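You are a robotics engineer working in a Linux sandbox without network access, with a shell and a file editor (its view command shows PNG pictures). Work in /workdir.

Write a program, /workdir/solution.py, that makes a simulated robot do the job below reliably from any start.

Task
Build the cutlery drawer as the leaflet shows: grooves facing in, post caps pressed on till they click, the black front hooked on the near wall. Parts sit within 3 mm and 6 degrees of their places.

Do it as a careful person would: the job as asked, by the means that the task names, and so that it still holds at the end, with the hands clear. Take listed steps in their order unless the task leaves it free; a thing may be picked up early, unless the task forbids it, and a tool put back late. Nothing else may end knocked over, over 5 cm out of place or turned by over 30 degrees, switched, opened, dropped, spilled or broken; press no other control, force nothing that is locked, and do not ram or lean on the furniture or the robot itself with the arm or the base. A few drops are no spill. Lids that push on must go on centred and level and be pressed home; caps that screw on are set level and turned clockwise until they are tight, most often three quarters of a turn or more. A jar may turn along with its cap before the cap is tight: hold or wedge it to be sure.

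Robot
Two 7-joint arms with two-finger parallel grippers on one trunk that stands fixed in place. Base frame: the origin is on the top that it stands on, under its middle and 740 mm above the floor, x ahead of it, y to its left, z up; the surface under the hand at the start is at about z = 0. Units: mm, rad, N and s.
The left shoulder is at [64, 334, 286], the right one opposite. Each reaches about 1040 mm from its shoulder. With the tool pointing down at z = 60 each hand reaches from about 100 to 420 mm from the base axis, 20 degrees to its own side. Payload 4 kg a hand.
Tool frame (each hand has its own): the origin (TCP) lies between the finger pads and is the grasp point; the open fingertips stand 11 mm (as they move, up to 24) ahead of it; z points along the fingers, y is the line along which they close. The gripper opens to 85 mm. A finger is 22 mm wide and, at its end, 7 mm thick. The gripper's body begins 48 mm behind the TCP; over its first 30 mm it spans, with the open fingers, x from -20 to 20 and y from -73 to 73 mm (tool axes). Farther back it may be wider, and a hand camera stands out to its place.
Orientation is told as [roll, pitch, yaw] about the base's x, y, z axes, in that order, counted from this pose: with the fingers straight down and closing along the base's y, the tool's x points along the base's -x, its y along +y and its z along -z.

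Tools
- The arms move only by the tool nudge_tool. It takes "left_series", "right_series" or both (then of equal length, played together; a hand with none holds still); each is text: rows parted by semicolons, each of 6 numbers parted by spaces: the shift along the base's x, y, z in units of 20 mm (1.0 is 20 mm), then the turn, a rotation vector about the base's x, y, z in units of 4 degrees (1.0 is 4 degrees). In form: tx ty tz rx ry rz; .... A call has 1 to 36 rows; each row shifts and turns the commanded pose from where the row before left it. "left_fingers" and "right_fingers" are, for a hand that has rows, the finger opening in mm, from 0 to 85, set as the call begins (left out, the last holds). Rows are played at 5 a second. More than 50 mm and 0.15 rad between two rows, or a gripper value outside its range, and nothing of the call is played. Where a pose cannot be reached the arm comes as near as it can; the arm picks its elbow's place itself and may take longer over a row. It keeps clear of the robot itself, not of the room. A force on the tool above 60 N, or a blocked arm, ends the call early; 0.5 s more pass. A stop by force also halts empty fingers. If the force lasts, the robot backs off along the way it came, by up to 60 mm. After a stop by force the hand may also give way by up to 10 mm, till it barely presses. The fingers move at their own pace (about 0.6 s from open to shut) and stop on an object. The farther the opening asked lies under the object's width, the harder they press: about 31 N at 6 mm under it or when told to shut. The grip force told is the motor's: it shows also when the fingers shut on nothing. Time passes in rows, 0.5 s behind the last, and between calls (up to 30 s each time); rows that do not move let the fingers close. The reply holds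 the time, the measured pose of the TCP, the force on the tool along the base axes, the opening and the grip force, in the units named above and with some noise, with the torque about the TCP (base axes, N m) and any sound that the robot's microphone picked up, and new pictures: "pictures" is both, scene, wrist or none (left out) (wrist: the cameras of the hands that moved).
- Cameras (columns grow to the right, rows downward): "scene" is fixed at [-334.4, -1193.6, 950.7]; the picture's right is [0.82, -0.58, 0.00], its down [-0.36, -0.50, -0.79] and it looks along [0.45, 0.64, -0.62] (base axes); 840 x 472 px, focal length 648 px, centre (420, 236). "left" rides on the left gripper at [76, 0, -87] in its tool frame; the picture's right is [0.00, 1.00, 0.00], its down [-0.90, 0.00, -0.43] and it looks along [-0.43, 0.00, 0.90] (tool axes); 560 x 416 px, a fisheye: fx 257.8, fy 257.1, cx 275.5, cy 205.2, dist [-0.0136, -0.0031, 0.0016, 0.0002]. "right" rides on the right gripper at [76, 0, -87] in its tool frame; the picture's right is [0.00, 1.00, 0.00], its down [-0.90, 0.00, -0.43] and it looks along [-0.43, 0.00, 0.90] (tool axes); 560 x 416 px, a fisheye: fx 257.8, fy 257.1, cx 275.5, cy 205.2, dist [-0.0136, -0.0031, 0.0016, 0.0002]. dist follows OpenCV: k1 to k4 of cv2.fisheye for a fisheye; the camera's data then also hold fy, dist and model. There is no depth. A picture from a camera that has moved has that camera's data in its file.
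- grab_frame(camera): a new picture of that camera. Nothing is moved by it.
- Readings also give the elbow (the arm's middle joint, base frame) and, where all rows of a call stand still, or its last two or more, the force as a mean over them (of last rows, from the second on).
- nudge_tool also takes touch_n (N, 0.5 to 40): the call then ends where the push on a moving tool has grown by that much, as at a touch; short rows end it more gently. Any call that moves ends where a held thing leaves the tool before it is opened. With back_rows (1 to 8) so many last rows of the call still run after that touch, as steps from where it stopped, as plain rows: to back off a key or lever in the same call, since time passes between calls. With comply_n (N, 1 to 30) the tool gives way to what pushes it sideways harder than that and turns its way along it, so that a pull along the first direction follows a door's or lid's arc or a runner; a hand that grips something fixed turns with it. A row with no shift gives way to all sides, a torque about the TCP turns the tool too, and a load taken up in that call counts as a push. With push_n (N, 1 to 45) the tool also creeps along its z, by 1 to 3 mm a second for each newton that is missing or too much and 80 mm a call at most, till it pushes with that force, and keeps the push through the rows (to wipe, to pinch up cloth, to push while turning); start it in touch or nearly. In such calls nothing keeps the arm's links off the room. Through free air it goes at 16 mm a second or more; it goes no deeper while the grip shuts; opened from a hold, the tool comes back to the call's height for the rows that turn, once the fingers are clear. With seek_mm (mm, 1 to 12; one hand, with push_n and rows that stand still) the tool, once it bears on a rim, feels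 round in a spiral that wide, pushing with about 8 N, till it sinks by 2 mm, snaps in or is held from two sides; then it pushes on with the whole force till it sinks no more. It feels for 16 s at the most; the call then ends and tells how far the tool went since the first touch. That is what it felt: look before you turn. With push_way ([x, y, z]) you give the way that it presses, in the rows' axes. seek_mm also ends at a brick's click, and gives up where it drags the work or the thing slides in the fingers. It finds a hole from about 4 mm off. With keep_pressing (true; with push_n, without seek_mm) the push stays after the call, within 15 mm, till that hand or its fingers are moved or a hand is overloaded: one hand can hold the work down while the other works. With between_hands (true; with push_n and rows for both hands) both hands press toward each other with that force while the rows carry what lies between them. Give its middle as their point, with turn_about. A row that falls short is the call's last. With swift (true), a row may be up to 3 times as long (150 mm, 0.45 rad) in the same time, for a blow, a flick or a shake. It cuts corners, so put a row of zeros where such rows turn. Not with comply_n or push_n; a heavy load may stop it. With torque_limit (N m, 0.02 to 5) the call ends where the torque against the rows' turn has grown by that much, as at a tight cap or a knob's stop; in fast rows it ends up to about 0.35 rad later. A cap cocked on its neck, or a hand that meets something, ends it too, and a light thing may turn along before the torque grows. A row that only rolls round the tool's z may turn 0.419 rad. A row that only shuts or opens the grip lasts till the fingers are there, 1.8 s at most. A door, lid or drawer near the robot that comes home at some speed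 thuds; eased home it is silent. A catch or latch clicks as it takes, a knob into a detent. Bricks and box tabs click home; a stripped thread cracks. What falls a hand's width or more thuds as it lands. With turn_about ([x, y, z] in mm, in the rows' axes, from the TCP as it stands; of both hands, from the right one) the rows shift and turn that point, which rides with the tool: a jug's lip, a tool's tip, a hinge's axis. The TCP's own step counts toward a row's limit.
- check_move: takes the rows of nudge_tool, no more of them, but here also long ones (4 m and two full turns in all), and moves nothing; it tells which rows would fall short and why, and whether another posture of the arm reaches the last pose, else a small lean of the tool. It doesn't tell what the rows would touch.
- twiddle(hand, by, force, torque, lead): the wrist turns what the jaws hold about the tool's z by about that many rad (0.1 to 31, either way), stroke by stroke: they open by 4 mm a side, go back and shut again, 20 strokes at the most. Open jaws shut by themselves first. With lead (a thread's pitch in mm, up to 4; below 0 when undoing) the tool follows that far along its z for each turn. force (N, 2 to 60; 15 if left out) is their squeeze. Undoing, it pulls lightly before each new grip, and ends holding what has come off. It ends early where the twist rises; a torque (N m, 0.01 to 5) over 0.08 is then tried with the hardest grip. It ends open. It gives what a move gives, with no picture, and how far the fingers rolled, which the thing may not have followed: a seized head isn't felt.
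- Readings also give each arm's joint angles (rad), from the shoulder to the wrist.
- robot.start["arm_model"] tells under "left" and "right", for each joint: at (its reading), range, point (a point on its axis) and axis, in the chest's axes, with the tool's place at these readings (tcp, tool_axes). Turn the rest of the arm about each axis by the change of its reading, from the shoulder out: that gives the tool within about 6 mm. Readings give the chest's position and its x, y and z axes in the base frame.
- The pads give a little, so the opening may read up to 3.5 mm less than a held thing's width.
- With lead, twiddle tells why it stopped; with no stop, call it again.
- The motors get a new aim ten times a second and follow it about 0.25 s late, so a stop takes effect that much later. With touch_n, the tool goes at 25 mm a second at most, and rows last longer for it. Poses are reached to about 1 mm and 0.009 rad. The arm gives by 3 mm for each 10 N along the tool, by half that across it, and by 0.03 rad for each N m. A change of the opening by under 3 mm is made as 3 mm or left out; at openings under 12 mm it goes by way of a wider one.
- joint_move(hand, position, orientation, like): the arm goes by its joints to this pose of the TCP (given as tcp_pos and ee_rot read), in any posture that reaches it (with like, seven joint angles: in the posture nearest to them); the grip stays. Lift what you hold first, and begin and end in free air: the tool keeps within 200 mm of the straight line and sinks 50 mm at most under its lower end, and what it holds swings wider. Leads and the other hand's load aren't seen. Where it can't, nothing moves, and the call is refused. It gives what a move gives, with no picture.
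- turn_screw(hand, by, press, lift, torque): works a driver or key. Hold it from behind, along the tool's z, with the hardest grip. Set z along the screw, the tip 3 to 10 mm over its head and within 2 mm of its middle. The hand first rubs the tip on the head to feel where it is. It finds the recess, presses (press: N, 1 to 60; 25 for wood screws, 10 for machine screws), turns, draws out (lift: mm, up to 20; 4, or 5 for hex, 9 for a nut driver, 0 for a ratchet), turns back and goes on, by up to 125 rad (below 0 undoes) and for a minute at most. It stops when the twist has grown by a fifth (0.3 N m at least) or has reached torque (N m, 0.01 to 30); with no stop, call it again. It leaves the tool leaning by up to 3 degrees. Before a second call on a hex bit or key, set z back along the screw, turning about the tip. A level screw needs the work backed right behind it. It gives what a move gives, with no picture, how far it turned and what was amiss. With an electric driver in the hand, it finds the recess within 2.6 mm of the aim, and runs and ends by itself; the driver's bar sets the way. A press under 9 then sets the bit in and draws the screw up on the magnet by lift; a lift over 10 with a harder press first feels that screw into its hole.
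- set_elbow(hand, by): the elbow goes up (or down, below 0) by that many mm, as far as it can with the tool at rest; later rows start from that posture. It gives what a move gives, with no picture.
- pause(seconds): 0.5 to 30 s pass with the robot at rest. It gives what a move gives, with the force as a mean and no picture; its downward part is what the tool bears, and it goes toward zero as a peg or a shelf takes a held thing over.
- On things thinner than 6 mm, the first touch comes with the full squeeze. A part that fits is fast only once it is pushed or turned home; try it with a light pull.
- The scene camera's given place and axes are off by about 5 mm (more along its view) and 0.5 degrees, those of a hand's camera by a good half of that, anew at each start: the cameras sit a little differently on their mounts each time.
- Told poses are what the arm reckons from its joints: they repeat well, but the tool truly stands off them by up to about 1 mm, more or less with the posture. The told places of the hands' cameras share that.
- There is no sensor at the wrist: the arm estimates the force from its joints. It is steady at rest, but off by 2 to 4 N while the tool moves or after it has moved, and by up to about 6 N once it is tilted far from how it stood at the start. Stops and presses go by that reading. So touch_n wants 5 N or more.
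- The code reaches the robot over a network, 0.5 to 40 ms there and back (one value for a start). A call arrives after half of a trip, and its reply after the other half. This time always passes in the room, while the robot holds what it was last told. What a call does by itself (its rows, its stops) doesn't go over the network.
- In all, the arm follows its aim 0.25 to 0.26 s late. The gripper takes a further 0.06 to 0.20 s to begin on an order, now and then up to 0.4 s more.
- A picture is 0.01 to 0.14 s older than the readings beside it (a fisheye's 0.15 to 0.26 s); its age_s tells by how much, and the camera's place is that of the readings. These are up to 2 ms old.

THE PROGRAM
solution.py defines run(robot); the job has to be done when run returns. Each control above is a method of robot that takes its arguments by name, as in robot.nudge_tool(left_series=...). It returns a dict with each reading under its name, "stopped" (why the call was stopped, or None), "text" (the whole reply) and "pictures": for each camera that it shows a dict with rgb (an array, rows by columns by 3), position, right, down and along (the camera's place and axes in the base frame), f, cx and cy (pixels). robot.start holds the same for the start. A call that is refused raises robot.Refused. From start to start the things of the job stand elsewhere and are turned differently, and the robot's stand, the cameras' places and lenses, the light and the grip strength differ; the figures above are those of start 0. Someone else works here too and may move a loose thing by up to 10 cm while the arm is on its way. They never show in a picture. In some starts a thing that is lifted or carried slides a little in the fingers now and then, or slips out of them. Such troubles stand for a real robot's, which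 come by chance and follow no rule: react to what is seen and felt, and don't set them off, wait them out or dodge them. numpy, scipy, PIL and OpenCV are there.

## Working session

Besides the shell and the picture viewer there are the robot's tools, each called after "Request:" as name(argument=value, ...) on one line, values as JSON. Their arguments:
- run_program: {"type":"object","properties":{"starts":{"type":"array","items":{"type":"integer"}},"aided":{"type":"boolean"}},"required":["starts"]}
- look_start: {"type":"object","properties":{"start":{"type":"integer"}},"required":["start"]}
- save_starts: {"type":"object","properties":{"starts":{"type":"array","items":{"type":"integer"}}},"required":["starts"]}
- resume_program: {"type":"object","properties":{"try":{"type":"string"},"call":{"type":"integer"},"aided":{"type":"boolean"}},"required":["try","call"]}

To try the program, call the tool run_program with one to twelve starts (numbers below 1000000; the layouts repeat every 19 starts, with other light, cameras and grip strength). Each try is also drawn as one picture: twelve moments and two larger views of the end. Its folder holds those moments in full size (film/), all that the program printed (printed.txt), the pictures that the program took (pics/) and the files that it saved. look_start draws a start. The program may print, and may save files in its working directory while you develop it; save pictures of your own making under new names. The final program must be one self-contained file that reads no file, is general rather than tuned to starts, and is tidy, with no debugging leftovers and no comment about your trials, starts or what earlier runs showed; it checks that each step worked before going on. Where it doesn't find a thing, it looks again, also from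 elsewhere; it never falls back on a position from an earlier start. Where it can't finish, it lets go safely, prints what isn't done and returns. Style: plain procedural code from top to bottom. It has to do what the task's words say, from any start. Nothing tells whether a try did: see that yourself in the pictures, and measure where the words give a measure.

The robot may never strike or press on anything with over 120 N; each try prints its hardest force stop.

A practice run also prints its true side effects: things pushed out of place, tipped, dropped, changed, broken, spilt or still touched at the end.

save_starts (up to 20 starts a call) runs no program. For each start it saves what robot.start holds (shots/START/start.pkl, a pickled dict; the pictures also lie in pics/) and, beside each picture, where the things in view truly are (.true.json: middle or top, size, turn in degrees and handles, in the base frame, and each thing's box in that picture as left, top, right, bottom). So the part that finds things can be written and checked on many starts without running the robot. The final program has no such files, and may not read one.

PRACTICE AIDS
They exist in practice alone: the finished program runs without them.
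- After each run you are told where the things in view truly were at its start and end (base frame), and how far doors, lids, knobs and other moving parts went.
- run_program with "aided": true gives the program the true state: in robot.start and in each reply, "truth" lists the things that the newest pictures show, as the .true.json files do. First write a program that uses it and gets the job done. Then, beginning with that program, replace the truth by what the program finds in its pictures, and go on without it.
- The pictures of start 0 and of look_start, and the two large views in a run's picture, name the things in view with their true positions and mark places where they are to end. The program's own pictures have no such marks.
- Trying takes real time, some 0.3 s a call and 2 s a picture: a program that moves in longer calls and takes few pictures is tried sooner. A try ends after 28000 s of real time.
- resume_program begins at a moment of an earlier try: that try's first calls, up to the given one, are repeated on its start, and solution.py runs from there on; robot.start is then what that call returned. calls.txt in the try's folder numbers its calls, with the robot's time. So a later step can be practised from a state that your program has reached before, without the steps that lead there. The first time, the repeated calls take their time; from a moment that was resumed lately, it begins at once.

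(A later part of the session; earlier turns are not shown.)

```bash
cd /workdir && cat src/60_fallen.py
```

```text
# ---------------------------------------------------------------- finding a part that has fallen

SHADES = {  # the further tints of a part's shaded sides
    "pale": ["shaded pale"], "brown": ["shaded brown", "deep brown"], "teal": ["shaded teal", "deep teal"],
    "black": ["dark"], "grey": []}
LIKELY, SURE = 0.87, 0.96  # scores of a fit
TELLTALES = {  # lines and patches that look uneven only if the part lies the way round that is supposed
    LONG_DIVIDER: [(x - 9, x + 9, y, y, 33, 33) for x in GROOVES for y in (-3.3, 3.3)],
    CROSS_DIVIDER: [(-9, 9, y, y, 7, 11) for y in (-3.3, 3.3)],
    BIN: [(-35, 35, -23, 23, 56.3, 56.3)],
    CAP: [(-6, 6, -6, 6, -0.3, -0.3)],
    FRONT: [(-20, 20, -35.3, -35.3, 28, 52)] + [(x - 25, x + 25, 30.3, 30.3, 58, 58) for x in (-105, 105)]}


def unexplained(view, form):
    """How much each pixel has the form's colour, and whether it counts: not on the hand or on a known thing."""
    clear = np.zeros(view.rgb.shape[:2], np.uint8)
    cv2.circle(clear[2:-2], (clear.shape[1] // 2, clear.shape[0] // 2), clear.shape[1] // 2 - 12, 1, -1)
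    things = [(other.bulk[int(other is BOTTOM):], at) for other, at in scenery() if form is not BIN or other is BIN]
    things += [([(-48, 48, -48, 48, 0, 150)], pose(*foot)) for foot in robot_feet()]
    for boxes, at in things + [(view.outline, view.tool)]:
        for box in boxes:
            pixels = project(view, apply(at, box_points([box + np.tile((-1.5, 1.5), 3)], 25)))
            cv2.fillConvexPoly(clear, cv2.convexHull(pixels.round().astype(np.int32)), 0)
    tints = [likeness(view, tint) for tint in [form.colour] + SHADES[form.colour]]
    colour = np.max(tints, 0)
    if form is BIN:  # its inside may be too dark to have a colour
        rim = np.maximum(*tints[:2]) > 0.3
        colour = np.maximum(colour, binary_fill_holes(rim) * np.float32(0.7))
    return np.dstack([colour * clear, clear])


def colour_fit(form, maps, turns, middles):
    """For poses, as rotations and middles: how much more of the form's colour lies within its outline than round it."""
    half = form.size / 2 - 1.5 * (form is CAP) * np.array([1, 1, 0])
    edges = shape("", "", form.size, [np.c_[-half, half].ravel()], 30.0).edges
    within = np.random.default_rng(0).uniform(-1, 1, (48, 3)) * half
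    points = np.vstack([within, edges[:, 0] + 3 * (edges[:, 2] + edges[:, 3])])
    points = np.einsum("nij,pj->npi", turns, points) + middles[:, None]
    inner, outer = np.array([0.3, 1]) * 6 * len(maps), np.array([0.3, 1]) * 2 * len(maps)
    for view, image in maps:
        eye = np.einsum("nji,nj->ni", turns, view.camera[:3, 3] - middles)
        facing = np.einsum("pkj,npj->npk", edges[:, 2:], eye[:, None] - edges[:, 0]) > 0
        values = sample(image, project(view, points))
        inner = inner + values[:, :48].sum(1)
        outer = outer + (values[:, 48:] * (facing[..., :1] != facing[..., 1:])).sum(1)
    sunk = np.maximum(np.abs(turns[:, 2]) @ half - middles[:, 2] - 1, 0)
    return inner[:, 0] / inner[:, 1] - outer[:, 0] / outer[:, 1] - 0.03 * sunk


def hot_spots(form, maps, centre, reach, avoid):
    """Points over the workplace near a centre that have the form's colour in all views, unlike their surroundings."""
    count = int(3 * np.prod(reach)) + 30000
    cloud = centre * (1, 1, 0) + np.random.default_rng(0).uniform((-1, -1, 0), (1, 1, 1), (count, 3)) * (*reach, 110)
    cloud = cloud[inside(WORKPLACE, apply(np.linalg.inv(cell.drawer), cloud), 20)]
    for place in avoid:
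        cloud = cloud[np.linalg.norm(cloud[:, :2] - place[:2], axis=1) > 40 + form.size[0] / 2]
    if not len(cloud):
        raise Lost("the %s is not on its part of the bench" % form.name)
    heat = np.zeros(len(cloud))
    for view, image in maps:
        colour = image[..., 0] + 0.3 * (1 - image[..., 1])
        heat += sample(colour - cv2.GaussianBlur(colour, (0, 0), form.size[2] / 2), project(view, cloud))
    return cloud[np.argsort(-heat)[:1000]]


def colour_maps(form, views):
    return [(view, unexplained(view, form)) for view in views]


def likely_poses(form, maps, centre, reach, avoid=(), level=False):
    """The poses, turned anyhow or lying level, in which a part near the centre best explains the views' colours."""
    chance, half = np.random.default_rng(0), form.size / 2
    middles = np.tile(hot_spots(form, maps, centre, reach, avoid), (5, 1))
    angles = Rotation.random(len(middles), random_state=0).as_euler("xyz")
    if level:
        angles[:, :2] = np.round(angles[:, :2] / (np.pi / 2)) * np.pi / 2
    turns = Rotation.from_euler("xyz", angles).as_matrix()
    best = np.argsort(-colour_fit(form, maps, turns, middles))[:48]
    turns, middles = turns[best], middles[best]
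    levers = np.hypot(np.roll(half, 1), np.roll(half, 2))
    for step, size in enumerate(np.geomspace(min(14, half[0] / 2), 0.4, 24)):
        moves = chance.normal(0, size, (len(middles), 30, 6)) * (chance.random((len(middles), 30, 6)) < 0.5)
        moves[:, 0] = 0
        moves[:, :10, 0] *= half[0] / half[2]  # a long part may be far out along its length
        moves[..., 3:] *= (np.abs(turns[:, None, 2]) if level else 1) / levers
        tried = turns[:, None] @ Rotation.from_rotvec(moves[..., 3:].reshape(-1, 3)).as_matrix().reshape(-1, 30, 3, 3)
        places = middles[:, None] + np.einsum("nij,nkj->nki", turns, moves[..., :3])
        scores = colour_fit(form, maps, tried.reshape(-1, 3, 3), places.reshape(-1, 3)).reshape(-1, 30)
        kept = np.argsort(-scores.max(1))[:max(6, 48 - 4 * step)]
        turns, middles = (values[kept, scores[kept].argmax(1)] for values in (tried, places))
    poses = np.tile(np.eye(4), (len(turns), 1, 1))
    poses[:, :3, :3], poses[:, :3, 3] = turns, middles
    trace("colour", np.round(np.sort(scores.max(1))[::-1][:6], 2), np.round(middles[0]), np.round(np.arcsin(turns[0][2].clip(-1, 1)) / DEG))
    return [Part(form, at @ pose(z=-half[2]), score) for at, score in zip(poses, scores[kept].max(1))]


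def middle_of(part):
    return apply(part.at, (0, 0, part.form.size[2] / 2))


def turned_over(form, at, rx=0.0, ry=0.0, rz=0.0):
    """The pose turned about the part's middle."""
    return at @ pose(0, 0, form.size[2] / 2, rx, ry, rz) @ pose(z=-form.size[2] / 2)


def lookalikes(form, at):
    """The poses in which the form has the same outline."""
    if form is BIN:
        return [turned_over(form, at, rx=k * np.pi / 2) for k in range(4)]
    return [at] + [turned_over(form, at, *np.pi * axis) for axis in np.eye(3)[:1 if form is CAP else 3]]


def lowest(form, at):
    points = form.edges[:, 0] if form is CAP else box_points(form.bulk, 300)
    return apply(at, points)[:, 2].min()


def levelled(form, at):
    """The pose set level where it nearly is, and not under the bench."""
    up, half = at[2, :3], form.size / 2
    flat = unit(up * (np.abs(up) * np.hypot(half, half[np.abs(up).argmax()]) > 3))
    at = turned_over(form, at, *np.cross(flat, up))
    return raised(at, max(0, -lowest(form, at)))


def unevenness(form, at, views):
    """How uneven the form's telltales look in this pose: above 0 if it is the right way round."""
    found = []
    for view, box in itertools.product(views, TELLTALES.get(form, ())):
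        points = apply(at, box_points([box], 2))
        points = points[visible(view, points, scenery() + [(form, at)])]
        if len(points) > 15:
            shades = np.log(sample(view.rgb, project(view, points)) / cell.white[view.hand] + 0.05)
            found.append(min(shades.std(0).mean(), 0.3) - 0.1)
    return sum(found) / (len(found) + 1)


def fit_anyhow(form, at, maps):
    """Fits a part's edges to the views, however it lies. Returns it, with how well it fits as its score."""
    views, others, half = [view for view, _ in maps], scenery(), form.size / 2
    spread = np.r_[2, 2, 2, 2 / np.hypot(np.roll(half, 1), np.roll(half, 2))]
    spread[3:] *= (3, 3, 0) if form is CAP else 1

    def placed(values):
        return at @ pose(*values[:3]) @ turned_over(form, np.eye(4), *values[3:])

    values, _, found = settle(lambda v: [(view, form, placed(v), others) for view in views], np.zeros(6), spread,
                              (10, 6, 3, 2) if form is BIN else (5, 3, 2))
    part = Part(form, placed(values))
    points = apply(part.at, box_points(form.boxes, 8))
    sunk = sum(inside(other.boxes, apply(np.linalg.inv(place), points), -2.5).mean() for other, place in others)
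    colour = colour_fit(form, maps, part.at[None, :3, :3], middle_of(part)[None])[0]
    part.score = found.sum() / (len(found) + 10) + colour / 2 + 0.03 * min(lowest(form, part.at) + 2, 0) - 3 * sunk
    trace("fit", np.round(middle_of(part)), np.round(np.arcsin(part.at[2, :3]) / DEG), round(found.mean(), 2), len(found), colour, unevenness(form, part.at, views), sunk, lowest(form, part.at), part.score)
    return part


def look_round(centre, radius, height, angles):
    """Views of a place from round about, with the camera on the far side of the hand."""
    hand, turns = nearest_hand(centre), np.arange(-2, 3) * 0.6
    return look_about([(hand, apply(pose(*centre, rz=angle), (radius, 0, 0)), height, angle + turns)
                       for angle in angles])


def pin_down(form, views, middle, up):
    """The part that lies anyhow near a point, fitted to close views by its colour and then by its edges.
    Where the views do not tell which way round it is, its z is taken to be nearest to up."""
    def best_of(poses):
        return max((fit_anyhow(form, at, maps) for at in poses), key=lambda part: part.score)

    maps, poses = colour_maps(form, views), []
    for level in (False, True):
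        rough = likely_poses(form, maps, middle, 20 + form.size[[0, 0]] / 3, level=level)
        poses += [find.at for find in rough[:2 if form is BIN else 5] if find.score > rough[0].score - 0.1]
    if form is CAP:
        rests = [pose()] + [pose(rz=k * np.pi / 4) @ pose(ry=np.pi / 2) for k in range(4)]
        poses += [pose(*middle_of(rough[0])) @ rest @ pose(z=-form.size[2] / 2) for rest in rests]
    part = best_of([same for at in poses for same in (lookalikes(form, at) if form is BIN else [at])])
    if form in RAILS:  # colours tell least how a board is rolled about its long edges
        part = best_of([part.at @ pose(z=edge, rx=roll * DEG) @ pose(z=-edge)
                        for edge in (0, form.size[2]) for roll in range(-30, 31, 10)])
    part = max((fit_anyhow(form, at, maps) for at in lookalikes(form, part.at)),
               key=lambda way: way.score + 2 * unevenness(form, way.at, views) + 0.06 * way.at[:3, 2] @ up)
    trace("located", form.name, np.round(middle_of(part), 1), np.round(np.arcsin(part.at[2, :3]) / DEG), part.score, rough[0].score)
    return part


def places_to_look(lost):
    """Where a lost part was seen last, if it was, and then the places round there that have its colour."""
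    middle, tried = middle_of(lost), []
    if lost.score:
        yield middle
    maps = colour_maps(lost.form, look_round(middle, 60, 250, np.arange(4) * np.pi / 2))
    for _ in range(3):
        tried.append(middle_of(likely_poses(lost.form, maps, middle, (230, 230), tried)[0]))
        yield tried[-1]


def locate(lost):
    """Finds a part that may lie anyhow near where it was last known."""
    form, finds = lost.form, []
    radius = 55 if form in (CAP, BIN) else 25 + form.size[0] / 8
    for middle in places_to_look(lost):
        for _ in range(2):
            angles = np.arange(1, 8, 2) * np.pi / 4 + len(finds) * np.pi / 6
            views = look_round(middle, radius, 125 + middle[2] / 2 + form.size[0] / 6, angles)
            finds.append(pin_down(form, views, middle, lost.at[:3, 2]))
            centred, middle = np.linalg.norm((middle_of(finds[-1]) - middle)[:2]) < radius, middle_of(finds[-1])
            if finds[-1].score > SURE and centred:
                break
        if max(find.score for find in finds) > SURE:
            break
    part = max(finds, key=lambda part: part.score)
    if part.score < LIKELY:
        raise Lost("the %s is not found where it was lost" % form.name)
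    if form.cuts and part.at[2, 2] < 0:  # a wall is the same either way up
        part.at = turned_over(form, part.at, ry=np.pi)
    return Part(form, levelled(form, part.at), part.score)


# ---------------------------------------------------------------- standing a fallen part up

def pinch_planes(form):
    """Planes between opposite faces that the fingers can pinch: the pose of each, its half sizes and the width."""
    length, thickness, height = form.size
    planes = [(pose(z=height / 2), length / 2, height / 2, thickness),
              (pose(z=height / 2, rx=np.pi / 2), length / 2, thickness / 2, height)]
    if form is CAP:
        planes[:1] = [(pose(z=height / 2, rz=turn * DEG), 4, height / 2, thickness) for turn in range(0, 180, 15)]
    if form is FRONT:  # or by its handle
        planes.append((pose(0, -30, 40, rx=np.pi / 2), 40, 5, 10))
    if form is BIN:  # or lengthwise, or by one of its walls
        planes.append((pose(z=height / 2, rz=np.pi / 2), thickness / 2, height / 2, length))
        planes += [(pose(0, side * 26.4, height / 2), length / 2, height / 2, 2.2) for side in (-1, 1)]
        planes += [(pose(side * 38.4, 0, height / 2, rz=np.pi / 2), thickness / 2, height / 2, 2.2) for side in (-1, 1)]
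    return planes


@cache
def pinches(form):
    """All grips that leave the hand clear of the part itself: cost, the tool's pose in the part's frame and width."""
    found, own, angles = [], [(form, np.eye(4))], np.arange(0, 360, 15) * DEG
    for plane, half_x, half_z, width in pinch_planes(form):
        offsets = (0, -28, 28, -45, 45) if half_x > 60 else (0, -18, 18) if half_x > 30 else (0, -5, 5)
        points = hand_points(min(85, width + 18))
        for offset, angle, depth, side in itertools.product(offsets, angles, (22, 15, 8.5, 5), (0, np.pi)):
            out = min(half_x / (abs(np.sin(angle)) + 1e-9), half_z / (abs(np.cos(angle)) + 1e-9))
            tips = plane @ pose(offset, ry=angle) @ pose(z=out - depth, rz=side)
            lever = abs(apply(tips, (0, 0, depth / 2))[0])
            grip = tips @ DOWN @ pose(z=-finger_lead(width))
            if lever < 50 and depth < 2 * out + 12 and has_room(grip, points, own, 0.5, -np.inf):
                found.append(((22 - depth) / 8 + lever / 18 + max(0, width - 67) / 4 + 2 * (width < 3), grip, width))
    return sorted(found, key=lambda pinch: pinch[0])


def has_room(tool, points, things, margin=2.0, bench=-3.0):
    """Whether the points of a hand that comes along its own axis to this pose clear the bench and the things."""
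    points = np.concatenate([apply(tool @ pose(z=-back), points) for back in (0, 6, 17, 30, 45)])
    low = points[points[:, 2] < 130]
    return points[:, 2].min() > bench and not any(
        inside(form.bulk, apply(np.linalg.inv(at), low), margin).any()
        for form, at in things if np.linalg.norm(at[:2, 3] - tool[:2, 3]) < 350)


def slant(tool):
< truncated lines 269-295 >
...idth), scenery(part), 0.0, -0.7)
        if can_shut and accessible(plan, part.at):
            yield plan


def lands(form, rest, grip, width):
    """Whether a grip can set the form down in this attitude without the fingertips getting there first."""
    return slant(rest @ grip) < np.inf and apply(rest @ grip, (0, 0, finger_lead(width)))[2] > lowest(form, rest) + 0.5


def gap_between(first, second):
    """How far two parts are apart, seen from above."""
    clouds = [apply(part.at, box_points(part.form.bulk[:1], 25))[:, :2] for part in (first, second)]
    return cKDTree(clouds[0]).query(clouds[1])[0].min()


def free_places(form, rest):
    """Poses, each with a cost, in which the form could be set down in this attitude: in a rack or on the bare bench."""
    taken = cKDTree(np.concatenate([apply(at, box_points(hull_of(other.bulk), 12))[:, :2] for other, at in scenery()]))
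    rest, found = raised(rest, -lowest(form, rest)), []
    footprint = apply(rest, box_points(form.bulk, 20))
    for x, y, yaw in itertools.product(range(-280, 81, 45), range(-520, 456, 65), range(0, 360, 30)):
        local = pose(x, y, rz=yaw * DEG)
        place = cell.drawer @ local
        room = min(50, taken.query(apply(place, footprint)[:, :2], distance_upper_bound=50)[0].min())
        reach = min(np.linalg.norm(place[:2, 3] - shoulder[:2]) for shoulder in cell.shoulder.values())
        if room > 18 and inside(WORKPLACE, apply(local, footprint)).all():
            found.append((2 + (50 - room) / 15 + abs(reach - 400) / 80, place @ rest))
    for slot in cell.slots:
        empty = not any(overlaps(slot, part.form, part.at) for part in cell.loose)
        if empty and slot.form is form and lean_of(rest) < DEG:
            found += [(0, slot.at), (0, slot.at @ HALF_TURN)]
    return [(cost, at) for cost, at in found if all(gap_between(Part(form, at), part) > 70 for part in cell.astray)]


def laden_points(plan, width):
    """A few points of the hand at this opening, then of the part in it."""
    own = apply(np.linalg.inv(plan.grip), box_points(plan.form.bulk, 40))
    return np.concatenate([hand_points(width)[::11], own])


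def place_for(plan, places, usable):
    """The easiest of the places to which the plan's hand can bring the part and that is usable afterwards, or None."""
    hull = laden_points(plan, plan.wide)
    costs = [cost + easy(plan.hand, at @ plan.grip, hull) + np.linalg.norm((at - plan.part.at)[:2, 3]) / 600
             for cost, at in places]
    fitting = (places[k][1] for k in np.argsort(costs) if costs[k] < np.inf and accessible(plan, places[k][1]))
    return next((at for at in itertools.islice(fitting, 6) if usable(Part(plan.form, at))), None)


def meeting_pose(giver, taker):
    """A pose of the part in mid-air at which both hands can have their grips on it, or None."""
    left, right = sorted((giver, taker), key=lambda plan: plan.hand)
    up, across = -unit(left.grip[:3, 2] + right.grip[:3, 2]), unit(right.grip[:3, 2] - left.grip[:3, 2])
    frame = pose(*(left.grip[:3, 3] + right.grip[:3, 3]) / 2)
    frame[:3, :3] = np.c_[np.cross(across, up), across, up]
    laden, empty = laden_points(giver, 85), hand_points(85)[::11]
    poses = [pose(x, y, z, rz=yaw * DEG) @ pose(ry=pitch * DEG) @ np.linalg.inv(frame) for x, y, z, yaw, pitch
             in itertools.product((300, 360, 240), (0, -90, 90), (180, 240), (0, -25, 25), (0, -20))]
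    costs = [sum(easy(plan.hand, backed(at @ plan.grip, by), laden if plan is giver and not by else empty)
                 for plan in (giver, taker) for by in (0, 110))
             + (np.inf if lowest(giver.form, at) < 115 else at[2, 3] / 200) for at in poses]
    return poses[np.argmin(costs)] if np.isfinite(min(costs)) else None


def takers(giver):
    """The plans by which the other hand can take the part over, from above its top, the best first."""
    form, other = giver.form, HANDS[giver.hand == "left"]
    first = cKDTree(np.concatenate([apply(giver.grip, hand_points(width)) for width in (giver.width, giver.wide)]))
    for cost, grip, width in pinches(form):
        if cost < 3.5 and grip[2, 2] < -0.8 and -0.45 < grip[:3, 2] @ giver.grip[:3, 2] < 0.35 and width < 70:
            if all(apart(first, apply(backed(grip, by), hand_points(width + 30)), 14) for by in (0, 30)):
                yield SimpleNamespace(part=giver.part, form=form, hand=other, grip=grip, width=width, wide=width + 30)


def can_be_fitted(part):
    return any(plan_grip(part, seat) for seat in free_seats(part.form))


def plan_standing(part, plans=None):
    """The plan, with its target, by which one hand stands the part up, or None."""
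    choice = [(cost + slant(grip), grip, width) for cost, grip, width in pinches(part.form)
              if lands(part.form, np.eye(4), grip, width)]
    for plan in itertools.islice(plans or takes(part, choice), 6):
        plan.target = place_for(plan, free_places(part.form, np.eye(4)), can_be_fitted)
        if plan.target is not None:
            return plan
    return None


def plan_upright(part):
    """Plans for one hand, or for one and then the other, that stand the part up, or None."""
    direct = plan_standing(part)
    if direct:
        return [direct]
    for giver in itertools.islice(takes(part), 0 if part.form is CAP else 25):
        for taker in itertools.islice(takers(giver), 4):
            giver.target = meeting_pose(giver, taker)
            if giver.target is not None and plan_standing(part, [taker]):
                return [giver, taker]
    return None


def attitudes(form, grip, width, upside_down):
    """The attitudes in which a grip can lay the form on its side, or on its top."""
    across, along, found = grip[:3, 1], grip[:3, 2], []
    side = np.cross((0, 0, 1), across) if abs(across[2]) < 0.1 else np.eye(3)[np.abs(along).argmax()]
    for up in np.outer((1, -1), np.eye(3)[2] if upside_down else side):
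        rest = np.eye(4)
        rest[:3, :3] = np.cross(across, up), across, up
        steady = upside_down or form in (BIN, CAP) or (form in BOARDS and abs(up[1]) > 0.5)
        if steady and up[2] < 0.5 and abs(up @ across) < 0.1 and -up @ along > np.cos(50 * DEG):
            found.append(rest)
    return [rest for rest in found if lands(form, rest, grip, width)]


def rests(part, upside_down=False):
    """The plans that can lay the part on its side, or on its top, each with that attitude."""
    choice = [pinch for pinch in pinches(part.form) if attitudes(part.form, *pinch[1:], upside_down)]
    for plan in takes(part, choice):
        for rest in attitudes(part.form, plan.grip, plan.width, upside_down):
            yield plan, rest


def plan_rescue(part):
    """Plans that stand the part up, or else lay it better for that, or None."""
    plans = plan_upright(part)
    if plans:
        return plans
    for upside_down, usable in ((False, plan_upright), (True, lambda laid: plan_upright(laid) or any(rests(laid)))):
        for plan, rest in itertools.islice(rests(part, upside_down), 8):
            plan.target = place_for(plan, free_places(part.form, rest), usable)
            if plan.target is not None:
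                return [plan]
    return None


def overhangs(other, part):
    points = apply(between(other.at, part.at), box_points(part.form.boxes, 5))
    return inside(other.form.bulk - (0, 0, 0, 0, 100, 0), points, -2).any()


def plan_clearing(others):
    """The plan that moves the first of these parts that a hand can take out of the way, or None."""
    return next(([plan] for plan in map(plan_standing, others) if plan), None)


def laid_flat(part):
    """The part's pose, turned so that its most level face is level."""
    up = part.at[2, :3]
    return turned_over(part.form, part.at, *np.cross(np.sign(up) * (np.abs(up) == np.abs(up).max()), up))


def could_be_taken(part, at, choice):
    """Whether a hand could take the part if it lay in this pose instead."""
    lying, part.at = part.at, at
    found = any(takes(part, choice))
    part.at = lying
    return found


def slides(part, rest):
    """The shifts, none of them uphill, by which a part can slide, each with the pose that it would have then."""
    form, axis = part.form, np.abs(part.at[2, :3]).argmax()
    column = hull_of(form.bulk) + np.kron(np.eye(3)[axis], (-300, 300))
    ground = np.concatenate([apply(at, box_points(other.bulk, 6)) for other, at in scenery(part)])
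    downhill = part.at[:3, axis] * np.sign(part.at[2, axis]) * (1, 1, 0)
    for angle in np.arange(0, 360, 30) * DEG:
        last = np.inf
        for length in (0, 3, 6, 9, 12, 18, *range(24, 181, 12)):
            shift = pose(*apply(pose(rz=angle), (length, 0, 0)))
            under = ground[inside(column, apply(np.linalg.inv(shift @ laid_flat(part)), ground), -2.5)]
            level, middle = under[:, 2].max(initial=0), apply(shift, middle_of(part))
            overhung = level > 1 and ((under[under[:, 2] > level - 1] - middle) @ downhill).max() < 0
            leans = overhung or level > middle[2] + 2
            at = shift @ (part.at if leans else raised(rest, level - lowest(form, rest)))
            if length and (level > last + 1 or inside(form.bulk, apply(np.linalg.inv(at), ground), -2.5).any()):
                break
            if length:
                yield shift, at
            last = level


def tries_near(part, distance):
    """How often a hand has gone for a part that lay within this distance of where it lies now."""
    return sum(np.linalg.norm(place - middle_of(part)) < distance for place in cell.tried)


def plan_sliding(part):
    """The hand that can slide a part free with its shut fingertips on it, and its first and last pose, or None."""
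    form, middle, points, things = part.form, middle_of(part), hand_points(0), scenery(part)
    own = apply(part.at, box_points(form.boxes, 4))
    top = pose(*middle[:2], own[np.linalg.norm((own - middle)[:, :2], axis=1) < 8, 2].max())
    touches = [(hand, tool) for hand, tool in fingertips_on(dict.fromkeys(HANDS, top))
               if has_room(raised(tool, 6), points, [(form, part.at)])]
    rest = max(laid_flat(part), part.at, key=lambda at: lowest(form, at))
    choice = sorted((pinch for pinch in pinches(form) if lands(form, rest, *pinch[1:])),
                    key=lambda pinch: pinch[0] + 10 * slant(rest @ pinch[1]))[:100]
    tries, chance = tries_near(part, 40), np.random.default_rng(len(cell.tried))
    wanted = 12 * 2 ** (tries % 5)  # a short way at first, then longer ones and in other directions
    for shift, at in sorted(slides(part, rest), key=lambda way: chance.random() * min(tries, 1)
                            + abs(np.log(np.linalg.norm(way[0][:3, 3]) / wanted))):
        for hand, start in touches if could_be_taken(part, at, choice) else ():
            end = pose(*4 * unit(shift[:3, 3])) @ shift @ start  # the arm gives by that much
            if (all(np.isfinite(easy(hand, tool, points)) for tool in (end, raised(end, 90), raised(start, 90)))
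                    and all(has_room(tool, points, things, 1) for tool in [start] + steps(start, end, 8))):
                return hand, start, end
    return None


def slide(part, hand, start, end):
    """Presses the fingertips on a part and draws it along."""
    trace("!slide", part.form.name, hand, np.round(unpose(start), 2), np.round((end - start)[:2, 3], 1))
    cell.tried.append(middle_of(part))
    travel(hand, raised(start, 60), fingers=0)
    glide(hand, raised(start, 12), 12, touch_n=7)
    glide(hand, raised(start, -6), 2, touch_n=7)
    if abs(measured(hand)[2, 3] - start[2, 3]) < 5:
        glide(hand, at_height(end, cell.aim[hand][2, 3]), 4, push_n=8, push_way=[0, 0, -1], touch_n=20)
        part.at = pose(*(measured(hand) - start)[:2, 3]) @ part.at
    cell.aim[hand] = measured(hand)
    glide(hand, backed(cell.aim[hand], 60), 12)
    anchor(hand)


def lift_fallen(load):
    hand, tool = load.hand, load.part.at @ load.grip
    cell.shunned.append(tool)  # should this fail, another grip is tried
    cell.tried.append(middle_of(load.part))
    travel(hand, backed(tool, 45), fingers=load.wide)
    if not reach_in(load):
        raise Trouble("the fingers met something on their way to the fallen %s" % load.form.name)
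    close_on(load)
    ease_up(load, load.origin[2, 3] + 25, 12, (45, 0))
    carry(load, steps(cell.aim[hand], raised(tool, 110), 25))


def hand_over(giver, taker):
    """Passes the load from one hand to the other in mid-air."""
    transport(giver, giver.target)
    taker.part = Part(giver.form, measured(giver.hand) @ giver.held)
    travel(taker.hand, backed(taker.part.at @ taker.grip, 80), fingers=taker.wide, alone=False)
    if reach_in(taker):
        close_on(taker)
    cell.load, free = (taker, giver) if cell.load is taker and holds(taker) else (giver, taker)
    let_go(free, 90)
    park(free.hand, alone=False)
    if free is taker:
        raise Trouble("the other hand did not get hold of the %s" % giver.form.name)
    taker.origin = taker.target


def work_free(part):
    """Makes one move towards standing a fallen part up: takes it, clears away what is near it, or slides it."""
    rescue = plan_rescue(part)
    cell.astray.append(part)
    near = [other for other in cell.loose if gap_between(other, part) < 70]
    near.sort(key=lambda other: gap_between(other, part))
    plans = (plan_clearing(other for other in near if overhangs(other, part))
             or (tries_near(part, 3) % 3 < 2 and rescue) or plan_clearing(near))
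    sliding = not plans and len(cell.tried) < 25 and plan_sliding(part)
    if sliding:
        slide(part, *sliding)
        return
    plans = plans or rescue
    if not plans:
        raise Trouble("no hand can stand the fallen %s up" % part.form.name)
    for plan in plans: trace("rescue", plan.form.name, plan.hand, plan.width, np.round(unpose(plan.grip), 2), np.round(unpose(plan.target), 2), plan.wide)
    lift_fallen(plans[0])
    if plans[1:]:
        hand_over(*plans)
    set_down(plans[-1], plans[-1].target)
    cell.astray.append(Part(plans[-1].form, plans[-1].target, 1.0))


def retrieve():
    """Finds the part that last went astray. If it neither stands nor is home in its seat, it is stood up."""
    lost = cell.astray.pop()
    for seat in free_seats(CAP) if lost.form is CAP else ():
        if np.linalg.norm(between(cell.drawer @ seat, lost.at)[:2, 3]) < 40 and cap_is_home(seat):
            cell.built.append((CAP, seat))
            return
    part = locate(lost)
    form, upright, at = part.form, lean_of(part.at) < 5 * DEG, between(cell.drawer, part.at)
    seats = [seat for seat in free_seats(form) if upright and np.linalg.norm(seat[:3, 3] - at[:3, 3]) < 3]
    if seats and (form is not CAP or cap_is_home(seats[0])):
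        cell.built.append((form, seats[0]))
    elif upright and abs(part.at[2, 3] - footing(part)) < 3.5 and can_be_fitted(part):
        cell.loose.append(Part(form, pose(*part.at[:3, 3], rz=heading(part.at))))
    else:
        work_free(part)
```

```bash
cd /workdir && cat src/70_run.py; sed -n 1,200p src/10_shapes.py; cat dev/fake.py
```

```text
# ---------------------------------------------------------------- the whole job

def put_aside(load):
    """Sets the load down at a free place away from where it was taken."""
    rest = pose(*-load.origin[:3, 3]) @ load.origin
    places = [(cost, at) for cost, at in free_places(load.form, rest)
              if np.linalg.norm((at - load.origin)[:2, 3]) > 100]
    at = place_for(load, places, lambda part: True)
    if at is None:
        raise Trouble("there is no place to put the %s down" % load.form.name)
    set_down(load, at)
    cell.astray.append(Part(load.form, at, 1.0))


def free_hands():
    """Puts down what is held, or notes where it was lost, and lifts both hands clear."""
    load = cell.load
    for put_down in (put_back, put_back, put_aside):
        if cell.load and holds(load):
            with suppress(Trouble):
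                put_down(load)
    if cell.load and holds(load):
        raise Trouble("the %s cannot be put down" % load.form.name)
    if cell.load:
        cell.astray.append(Part(load.form, measured(load.hand) @ load.held))
        trace("LOST", np.round(middle_of(cell.astray[-1])))
        let_go(load)
    for hand in HANDS:
        if measured(hand)[2, 3] < 130:
            glide(hand, at_height(measured(hand), 130), 12)
            anchor(hand)


def recover(form, trouble, attempt):
    """After a step that did not work out: frees the hands, and finds and stands up what has gone astray."""
    free_hands()
    if isinstance(trouble, Lost):
        maps = colour_maps(form, search_bench(attempt))
        find = likely_poses(form, maps, cell.drawer[:3, 3] - (100, 0, 0), (250, 600), cell.searched)[0]
        if find.score > 0.42 or len(in_stock(form)) < len(free_seats(form)):
            cell.astray.append(find)
            cell.searched.append(middle_of(find))
    for _ in range(8):
        if cell.astray:
            retrieve()
    if cell.astray:
        raise Trouble("the %s cannot be stood up" % cell.astray[-1].form.name)


def fit_part(form):
    """Fits one part of this form, trying again where a step fails."""
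    trouble, count = None, len(free_seats(form))
    for attempt in range(12):
        try:
            recover(form, trouble, attempt)
            if len(free_seats(form)) < count:  # it was found in its seat
                return
            load = approach(form)
            pick_up(load)
            goal = take_aim(load)
            if not (press_on(load, goal) if form is CAP else lower(load, goal, 1 + 0.15 * min(attempt, 4))):
                raise Trouble("the %s does not go into its place" % form.name)
            let_go(load, 0, 40)
            if not seated(load.hand, form, load.seat):
                cell.astray.append(Part(form, goal, 1.0))
                raise Trouble("the %s is not seen in its place" % form.name)
            cell.built.append((form, load.seat))
            return
        except Trouble as error:
            trace("TROUBLE", error)
            print("Setback:", error)
            trouble = error
    raise trouble


def finish():
    """Lets go of what is held, takes both hands clear and tells what is not built in."""
    try:
        free_hands()
    except Trouble as trouble:
        print("Not done:", trouble)
    for hand in HANDS:
        try:
            park(hand)
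        except Trouble as trouble:
            print("Not done:", trouble)
    missing = [form.name for form in SEATS for _ in free_seats(form)]
    print("Not built in: " + ", ".join(missing) if missing else "The drawer is built.")


def run(robot):
    try:
        wake(robot)
        survey()
        for form in SEATS:
            while free_seats(form):
                fit_part(form)
    except Trouble as trouble:
        print("Not done:", trouble)
    finally:
        finish()
"""Builds the cutlery drawer in the leaflet's order.

Each part is found with the hand cameras, measured again from close by, gripped,
measured in the fingers, eased into its place and then checked there.
Units are mm, rad and N. Poses are 4 x 4 matrices in the robot's base frame.
"""
import itertools
from contextlib import suppress
from dataclasses import dataclass, replace
from functools import cache
from types import SimpleNamespace

import cv2
import numpy as np
from scipy.ndimage import binary_fill_holes, gaussian_filter1d, minimum_filter1d
from scipy.optimize import linear_sum_assignment
from scipy.spatial import cKDTree
from scipy.spatial.transform import Rotation

HANDS = ("left", "right")
DEG = np.pi / 180
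cell = SimpleNamespace()  # what is known of the robot and the things, filled in by run()


class Trouble(Exception):
    """A step did not work out."""


class Lost(Trouble):
    """A part is not where it was thought to be."""


# ---------------------------------------------------------------- poses

def pose(x=0.0, y=0.0, z=0.0, rx=0.0, ry=0.0, rz=0.0):
    """A shift and a rotation vector as a pose."""
    matrix = np.eye(4)
    matrix[:3, :3] = cv2.Rodrigues(np.array([rx, ry, rz], float))[0]
    matrix[:3, 3] = x, y, z
    return matrix


def unpose(matrix):
    return np.r_[matrix[:3, 3], Rotation.from_matrix(matrix[:3, :3]).as_rotvec()]


def between(first, second):
    """The second pose in the axes of the first."""
    return np.linalg.inv(first) @ second


def apply(matrix, points):
    return np.asarray(points, float) @ matrix[:3, :3].T + matrix[:3, 3]


def raised(matrix, by):
    return pose(z=by) @ matrix


def backed(tool, by):
    return tool @ pose(z=-by)


def at_height(matrix, z):
    return raised(matrix, z - matrix[2, 3])


def heading(matrix):
    return np.arctan2(matrix[1, 0], matrix[0, 0])


def wrap(angle):
    return (angle + np.pi) % (2 * np.pi) - np.pi


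def lean_of(matrix):
    """The angle of a pose's z from the vertical."""
    return np.arccos(np.clip(matrix[2, 2], -1, 1))


def unit(vectors):
    return vectors / (np.linalg.norm(vectors, axis=-1, keepdims=True) + 1e-12)


DOWN = pose(rx=np.pi)  # fingers down, the camera on the +x side
HALF_TURN = pose(rz=np.pi)


# ---------------------------------------------------------------- shapes
# A shape is a set of boxes (x0, x1, y0, y1, z0, z1) with points along its edges. A part's
# x runs along it, its grooves or hooks face +y and its origin is the middle of its foot.

@dataclass(eq=False)
class Shape:
    name: str
    colour: str
    size: np.ndarray
    boxes: np.ndarray
    edges: np.ndarray
    bulk: np.ndarray  # its boxes and what else of it a hand has to keep clear of
    cuts: tuple = ()


@dataclass(eq=False)
class Part:
    form: Shape
    at: np.ndarray
    score: float = 0.0


def inside(boxes, points, margin=0.0):
    points = points[:, None]
    return ((points > boxes[:, 0::2] - margin) & (points < boxes[:, 1::2] + margin)).all(2).any(1)


def hull_of(boxes):
    return np.c_[boxes[:, 0::2].min(0), boxes[:, 1::2].max(0)].reshape(1, 6)


def shape(name, colour, size, boxes, spacing=3.0, extras=()):
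    """Each edge point has a tangent and the normals of the two faces that meet there."""
    boxes, axes, rows = np.array(boxes, float), np.eye(3), []
    for box, along in itertools.product(boxes, range(3)):
        a, b = (along + 1) % 3, (along + 2) % 3
        start, end = box[2 * along:2 * along + 2]
        count = max(3, int((end - start) / spacing))
        for side_a, side_b in itertools.product((0, 1), repeat=2):
            corner = axes[a] * box[2 * a + side_a] + axes[b] * box[2 * b + side_b]
            for t in np.linspace(start, end, count + 2)[1:-1]:
                rows.append([corner + axes[along] * t, axes[along],
                             axes[a] * (2 * side_a - 1), axes[b] * (2 * side_b - 1)])
    rows = np.array(rows)
    point, first, second = rows[:, 0], 0.2 * rows[:, 2], 0.2 * rows[:, 3]
    covered = inside(boxes, point + first - second) | inside(boxes, point - first + second)
    return Shape(name, colour, np.array(size, float), boxes, rows[~covered], np.vstack([boxes, *extras]))


def spans(length, cuts):
    """The stretches of a board that its 7 mm cuts leave."""
    ends = [-length / 2] + [c + side for c in cuts for side in (-3.5, 3.5)] + [length / 2]
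    return list(zip(ends[0::2], ends[1::2]))


def wall_shape(name, length, grooves):
    boxes = [(-length / 2, length / 2, -5, 1, 0, 60)]
    boxes += [(a, b, 1, 5, 0, 60) for a, b in spans(length, grooves)]
    wall = shape(name, "pale", (length, 10, 60), boxes)
    wall.cuts = grooves
    return wall


def divider_shape(name, length, notches, whole, notched):
    boxes = [(-length / 2, length / 2, -3, 3, *whole)]
    boxes += [(a, b, -3, 3, *notched) for a, b in spans(length, notches)]
    return shape(name, "brown", (length, 6, 42), boxes)


def rails_shape(form):
    """The stretch of a rack's two rails in which a part of this form stands."""
    gauge, reach = (50, 25) if form.size[0] < 200 else (40, 25 if form.size[1] < 10 else 38)
    return shape("rails", "pale", (2 * gauge + 20, 2 * reach, RAIL - RACK),
                 [(x - 10, x + 10, -reach, reach, -RACK, RAIL - RACK) for x in (-gauge, gauge)], 20.0)


def bin_shape():
    boxes = [(-39.5, 39.5, y, y + 3, 0, 56) for y in (-27.5, 24.5)]
    boxes += [(x, x + 3, -24.5, 24.5, 0, 56) for x in (-39.5, 36.5)]
    tub = shape("bin", "teal", (79, 55, 56), boxes + [(-36.5, 36.5, -24.5, 24.5, 0, 2)], 2.0)
    points = tub.edges[:, 0]
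    tub.edges = tub.edges[(np.abs(points[:, :2]) < (33, 21)).any(1) & (points[:, 2] > 50)]  # all but its rim is rounded
    return tub


def ring(centre, radius, up):
    """Edge points round the top (up = 1) or the foot (up = -1) of a cylinder."""
    angles = np.linspace(0, 2 * np.pi, int(3.3 * radius), endpoint=False)
    out = np.c_[np.cos(angles), np.sin(angles), 0 * angles]
    return np.array([[centre + radius * o, (-o[1], o[0], 0), o, (0, 0, up)] for o in out])


def cap_shape():
    cap = shape("post cap", "grey", (24, 24, 15), [(-8.4, 8.4, -8.4, 8.4, 0, 15)],
                extras=[(-12, 12, -6, 6, 0, 15), (-6, 6, -12, 12, 0, 15)])
    cap.edges = np.vstack([ring((0, 0, 15), 10.6, 1), ring((0, 0, 0), 11.8, -1)])
    return cap


def at_corners(boxes):
    """Boxes given about a post, outward, at all four posts."""
    return [(*sorted(x + np.sign(x) * np.array(box[:2])), *sorted(y + np.sign(y) * np.array(box[2:4])), *box[4:])
            for (x, y), box in itertools.product(POSTS, boxes)]


def bottom_shape():
    post = [(-6, 12, -6, 12), (-12, -5.8, -12, -5.8), (5.8, 12, -12, -6), (-12, -6, 5.8, 12)]
    boxes = [(-102, 102, -142, 142, 4, FLOOR)] + at_corners([(*piece, FLOOR, RIM) for piece in post])
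    pegs_and_jig = at_corners([(-6, 6, -6, 6, RIM, RIM + 8), (-13, 28, -28, 28, 0, 10)])
    bottom = shape("drawer bottom", "white", (204, 284, FLOOR), boxes, 4.0, pegs_and_jig)
    pegs = [ring((x, y, RIM + 8), 4, 1) for x, y in POSTS]
    bottom.edges = np.vstack([bottom.edges[bottom.edges[:, 0, 2] >= FLOOR], *pegs])
# kinematic stub: checks planning and routes on all layouts
exec(open('/workdir/dev/ds.py').read())
import json
def trace(*a):
    if a[0]=='TROUBLE': OUT.append('!!%s'%a[1])
def layout(k):
    th={}
    for f in glob.glob(f'/workdir/shots/{k}/pics/*.true.json'):
        for t in json.load(open(f))['things']: th[t['name'],tuple(t['centre'])]=t
    for run in RUNS:
        if run.endswith('start%d'%k):
            for t in truth(run)['things']:
                if not any(n==t['name'] and np.linalg.norm(np.subtract(c,t['centre']))<110*(n in('long drawer wall',))*0+5 for n,c in th) and t['name'] in('post cap','drawer bin'): th[t['name'],tuple(t['centre'])]=t
    D=(340,-280) if k in (0,2,3,7,8,15,18) else (340,220) if k==5 else (390,170)
    things=[(FORM[t['name']],true_pose(t)) for t in th.values() if t['name'] in FORM and t['name'] in('post cap','drawer bin')]
    P=pose(*D)
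    things+=[(LONG_WALL,P@pose(x,325,4,rz=np.pi/2)) for x in(-50,5)]+[(LONG_DIVIDER,P@pose(60,325,4,rz=np.pi/2)),(FRONT,P@pose(-131.5,325,4,rz=-np.pi/2))]
    things+=[(SHORT_WALL,P@pose(-80,y,4)) for y in(-200,-244)]+[(CROSS_DIVIDER,P@pose(-80,y,4)) for y in(-288,-332,-376)]
    return P,things
class Fake:
    Refused=RuntimeError
    def __init__(s,k):
        s.start=pickle.load(open(f'/workdir/shots/{k}/start.pkl','rb')); s.r={a:b for a,b in s.start.items() if a!='pictures'}; s.rows=0
    def set_elbow(s,hand,by): s.r[hand+'_elbow']=posture(hand,measured(hand))[0]; return {**s.r,'stopped':None}
    def nudge_tool(s,**o):
        for h in HANDS:
            if h+'_series' not in o: continue
            T=measured(h); j=s.r[h+'_joint angles'][6]*cell.twist_sign[h]; tw=posture(h,T)[3]
            j=tw+2*np.pi*np.round((j-tw)/2/np.pi)
            for row in o[h+'_series'].split(';'):
                v=np.array(row.split(),float); s.rows+=1
                assert np.linalg.norm(v[:3])*20<=50 and np.linalg.norm(v[3:])*4*DEG<=0.15,row
                T[:3,3]+=v[:3]*20; T[:3,:3]=pose(0,0,0,*(v[3:]*4*DEG))[:3,:3]@T[:3,:3]
                t2=posture(h,T)[3]; j+=wrap(t2-tw); tw=t2
                if abs(j)>3.03: OUT.append('!!twist%.2f'%j)
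            s.r[h+'_tcp_pos']=T[:3,3]; s.r[h+'_ee_rot']=Rotation.from_matrix(T[:3,:3]@np.diag([-1,1,-1])).as_euler('xyz')
            s.r[h+'_elbow']=posture(h,T)[0]; s.r[h+'_joint angles']=[0]*6+[j*cell.twist_sign[h]]; s.rows+=2.5
            if h+'_fingers' in o:
                w=o[h+'_fingers']; s.r[h+'_width']=max(w,PLAN[0].width) if PLAN else w
        return {**s.r,'stopped':None,'text':'snap','pictures':{}}
PLAN=[]; OUT=[]
_pick=pick_up
def pick_up(load):
    PLAN[:]=[load]; g=load.grip
    OUT.append('%s%s%d'%(load.hand[0],'p' if load.width<3 else '',round(np.arccos(-g[2,2])/DEG))); _pick(load)
def look(hand): return SimpleNamespace(hand=hand,tool=measured(hand))
def find_near(part,view): return True
def sight_load(load,views): pass
def feel_height(load,goal): pass
def sight_drawer(view,others): return assembly(cell.drawer)
def seen_seated(view,form,seat): return True
def spot_drawer(view): return 1,WORLD[0]
def calibrate(hand,views): cell.drawer_for[hand]=cell.drawer
def leaflet_edge(views): return LEAF
def take_stock(views,origin,extent): cell.loose=[Part(f,a) for f,a in WORLD[1]] if not cell.built else cell.loose
LEAF=([0],[125])
def simulate(k,world=None):
    global WORLD
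    WORLD=list(world or layout(k)); OUT.clear(); PLAN.clear()
    things=WORLD[1]
    for f,n,xy in((CAP,4,[(-170,-60),(-170,0),(-170,60),(-170,110)]),(BIN,2,[(50,-300),(50,-400)])):
        for p in xy[sum(g is f for g,_ in things):]: things.append((f,WORLD[0]@pose(*p))); OUT.append('+')
    r=Fake(k); t0=time.time(); run(r); print(k,' '.join(OUT),'| t %d cpu %d'%(r.rows/5,time.time()-t0),flush=True)
if __name__=='__main__':
    for k in map(int,sys.argv[1:]): simulate(k)
```

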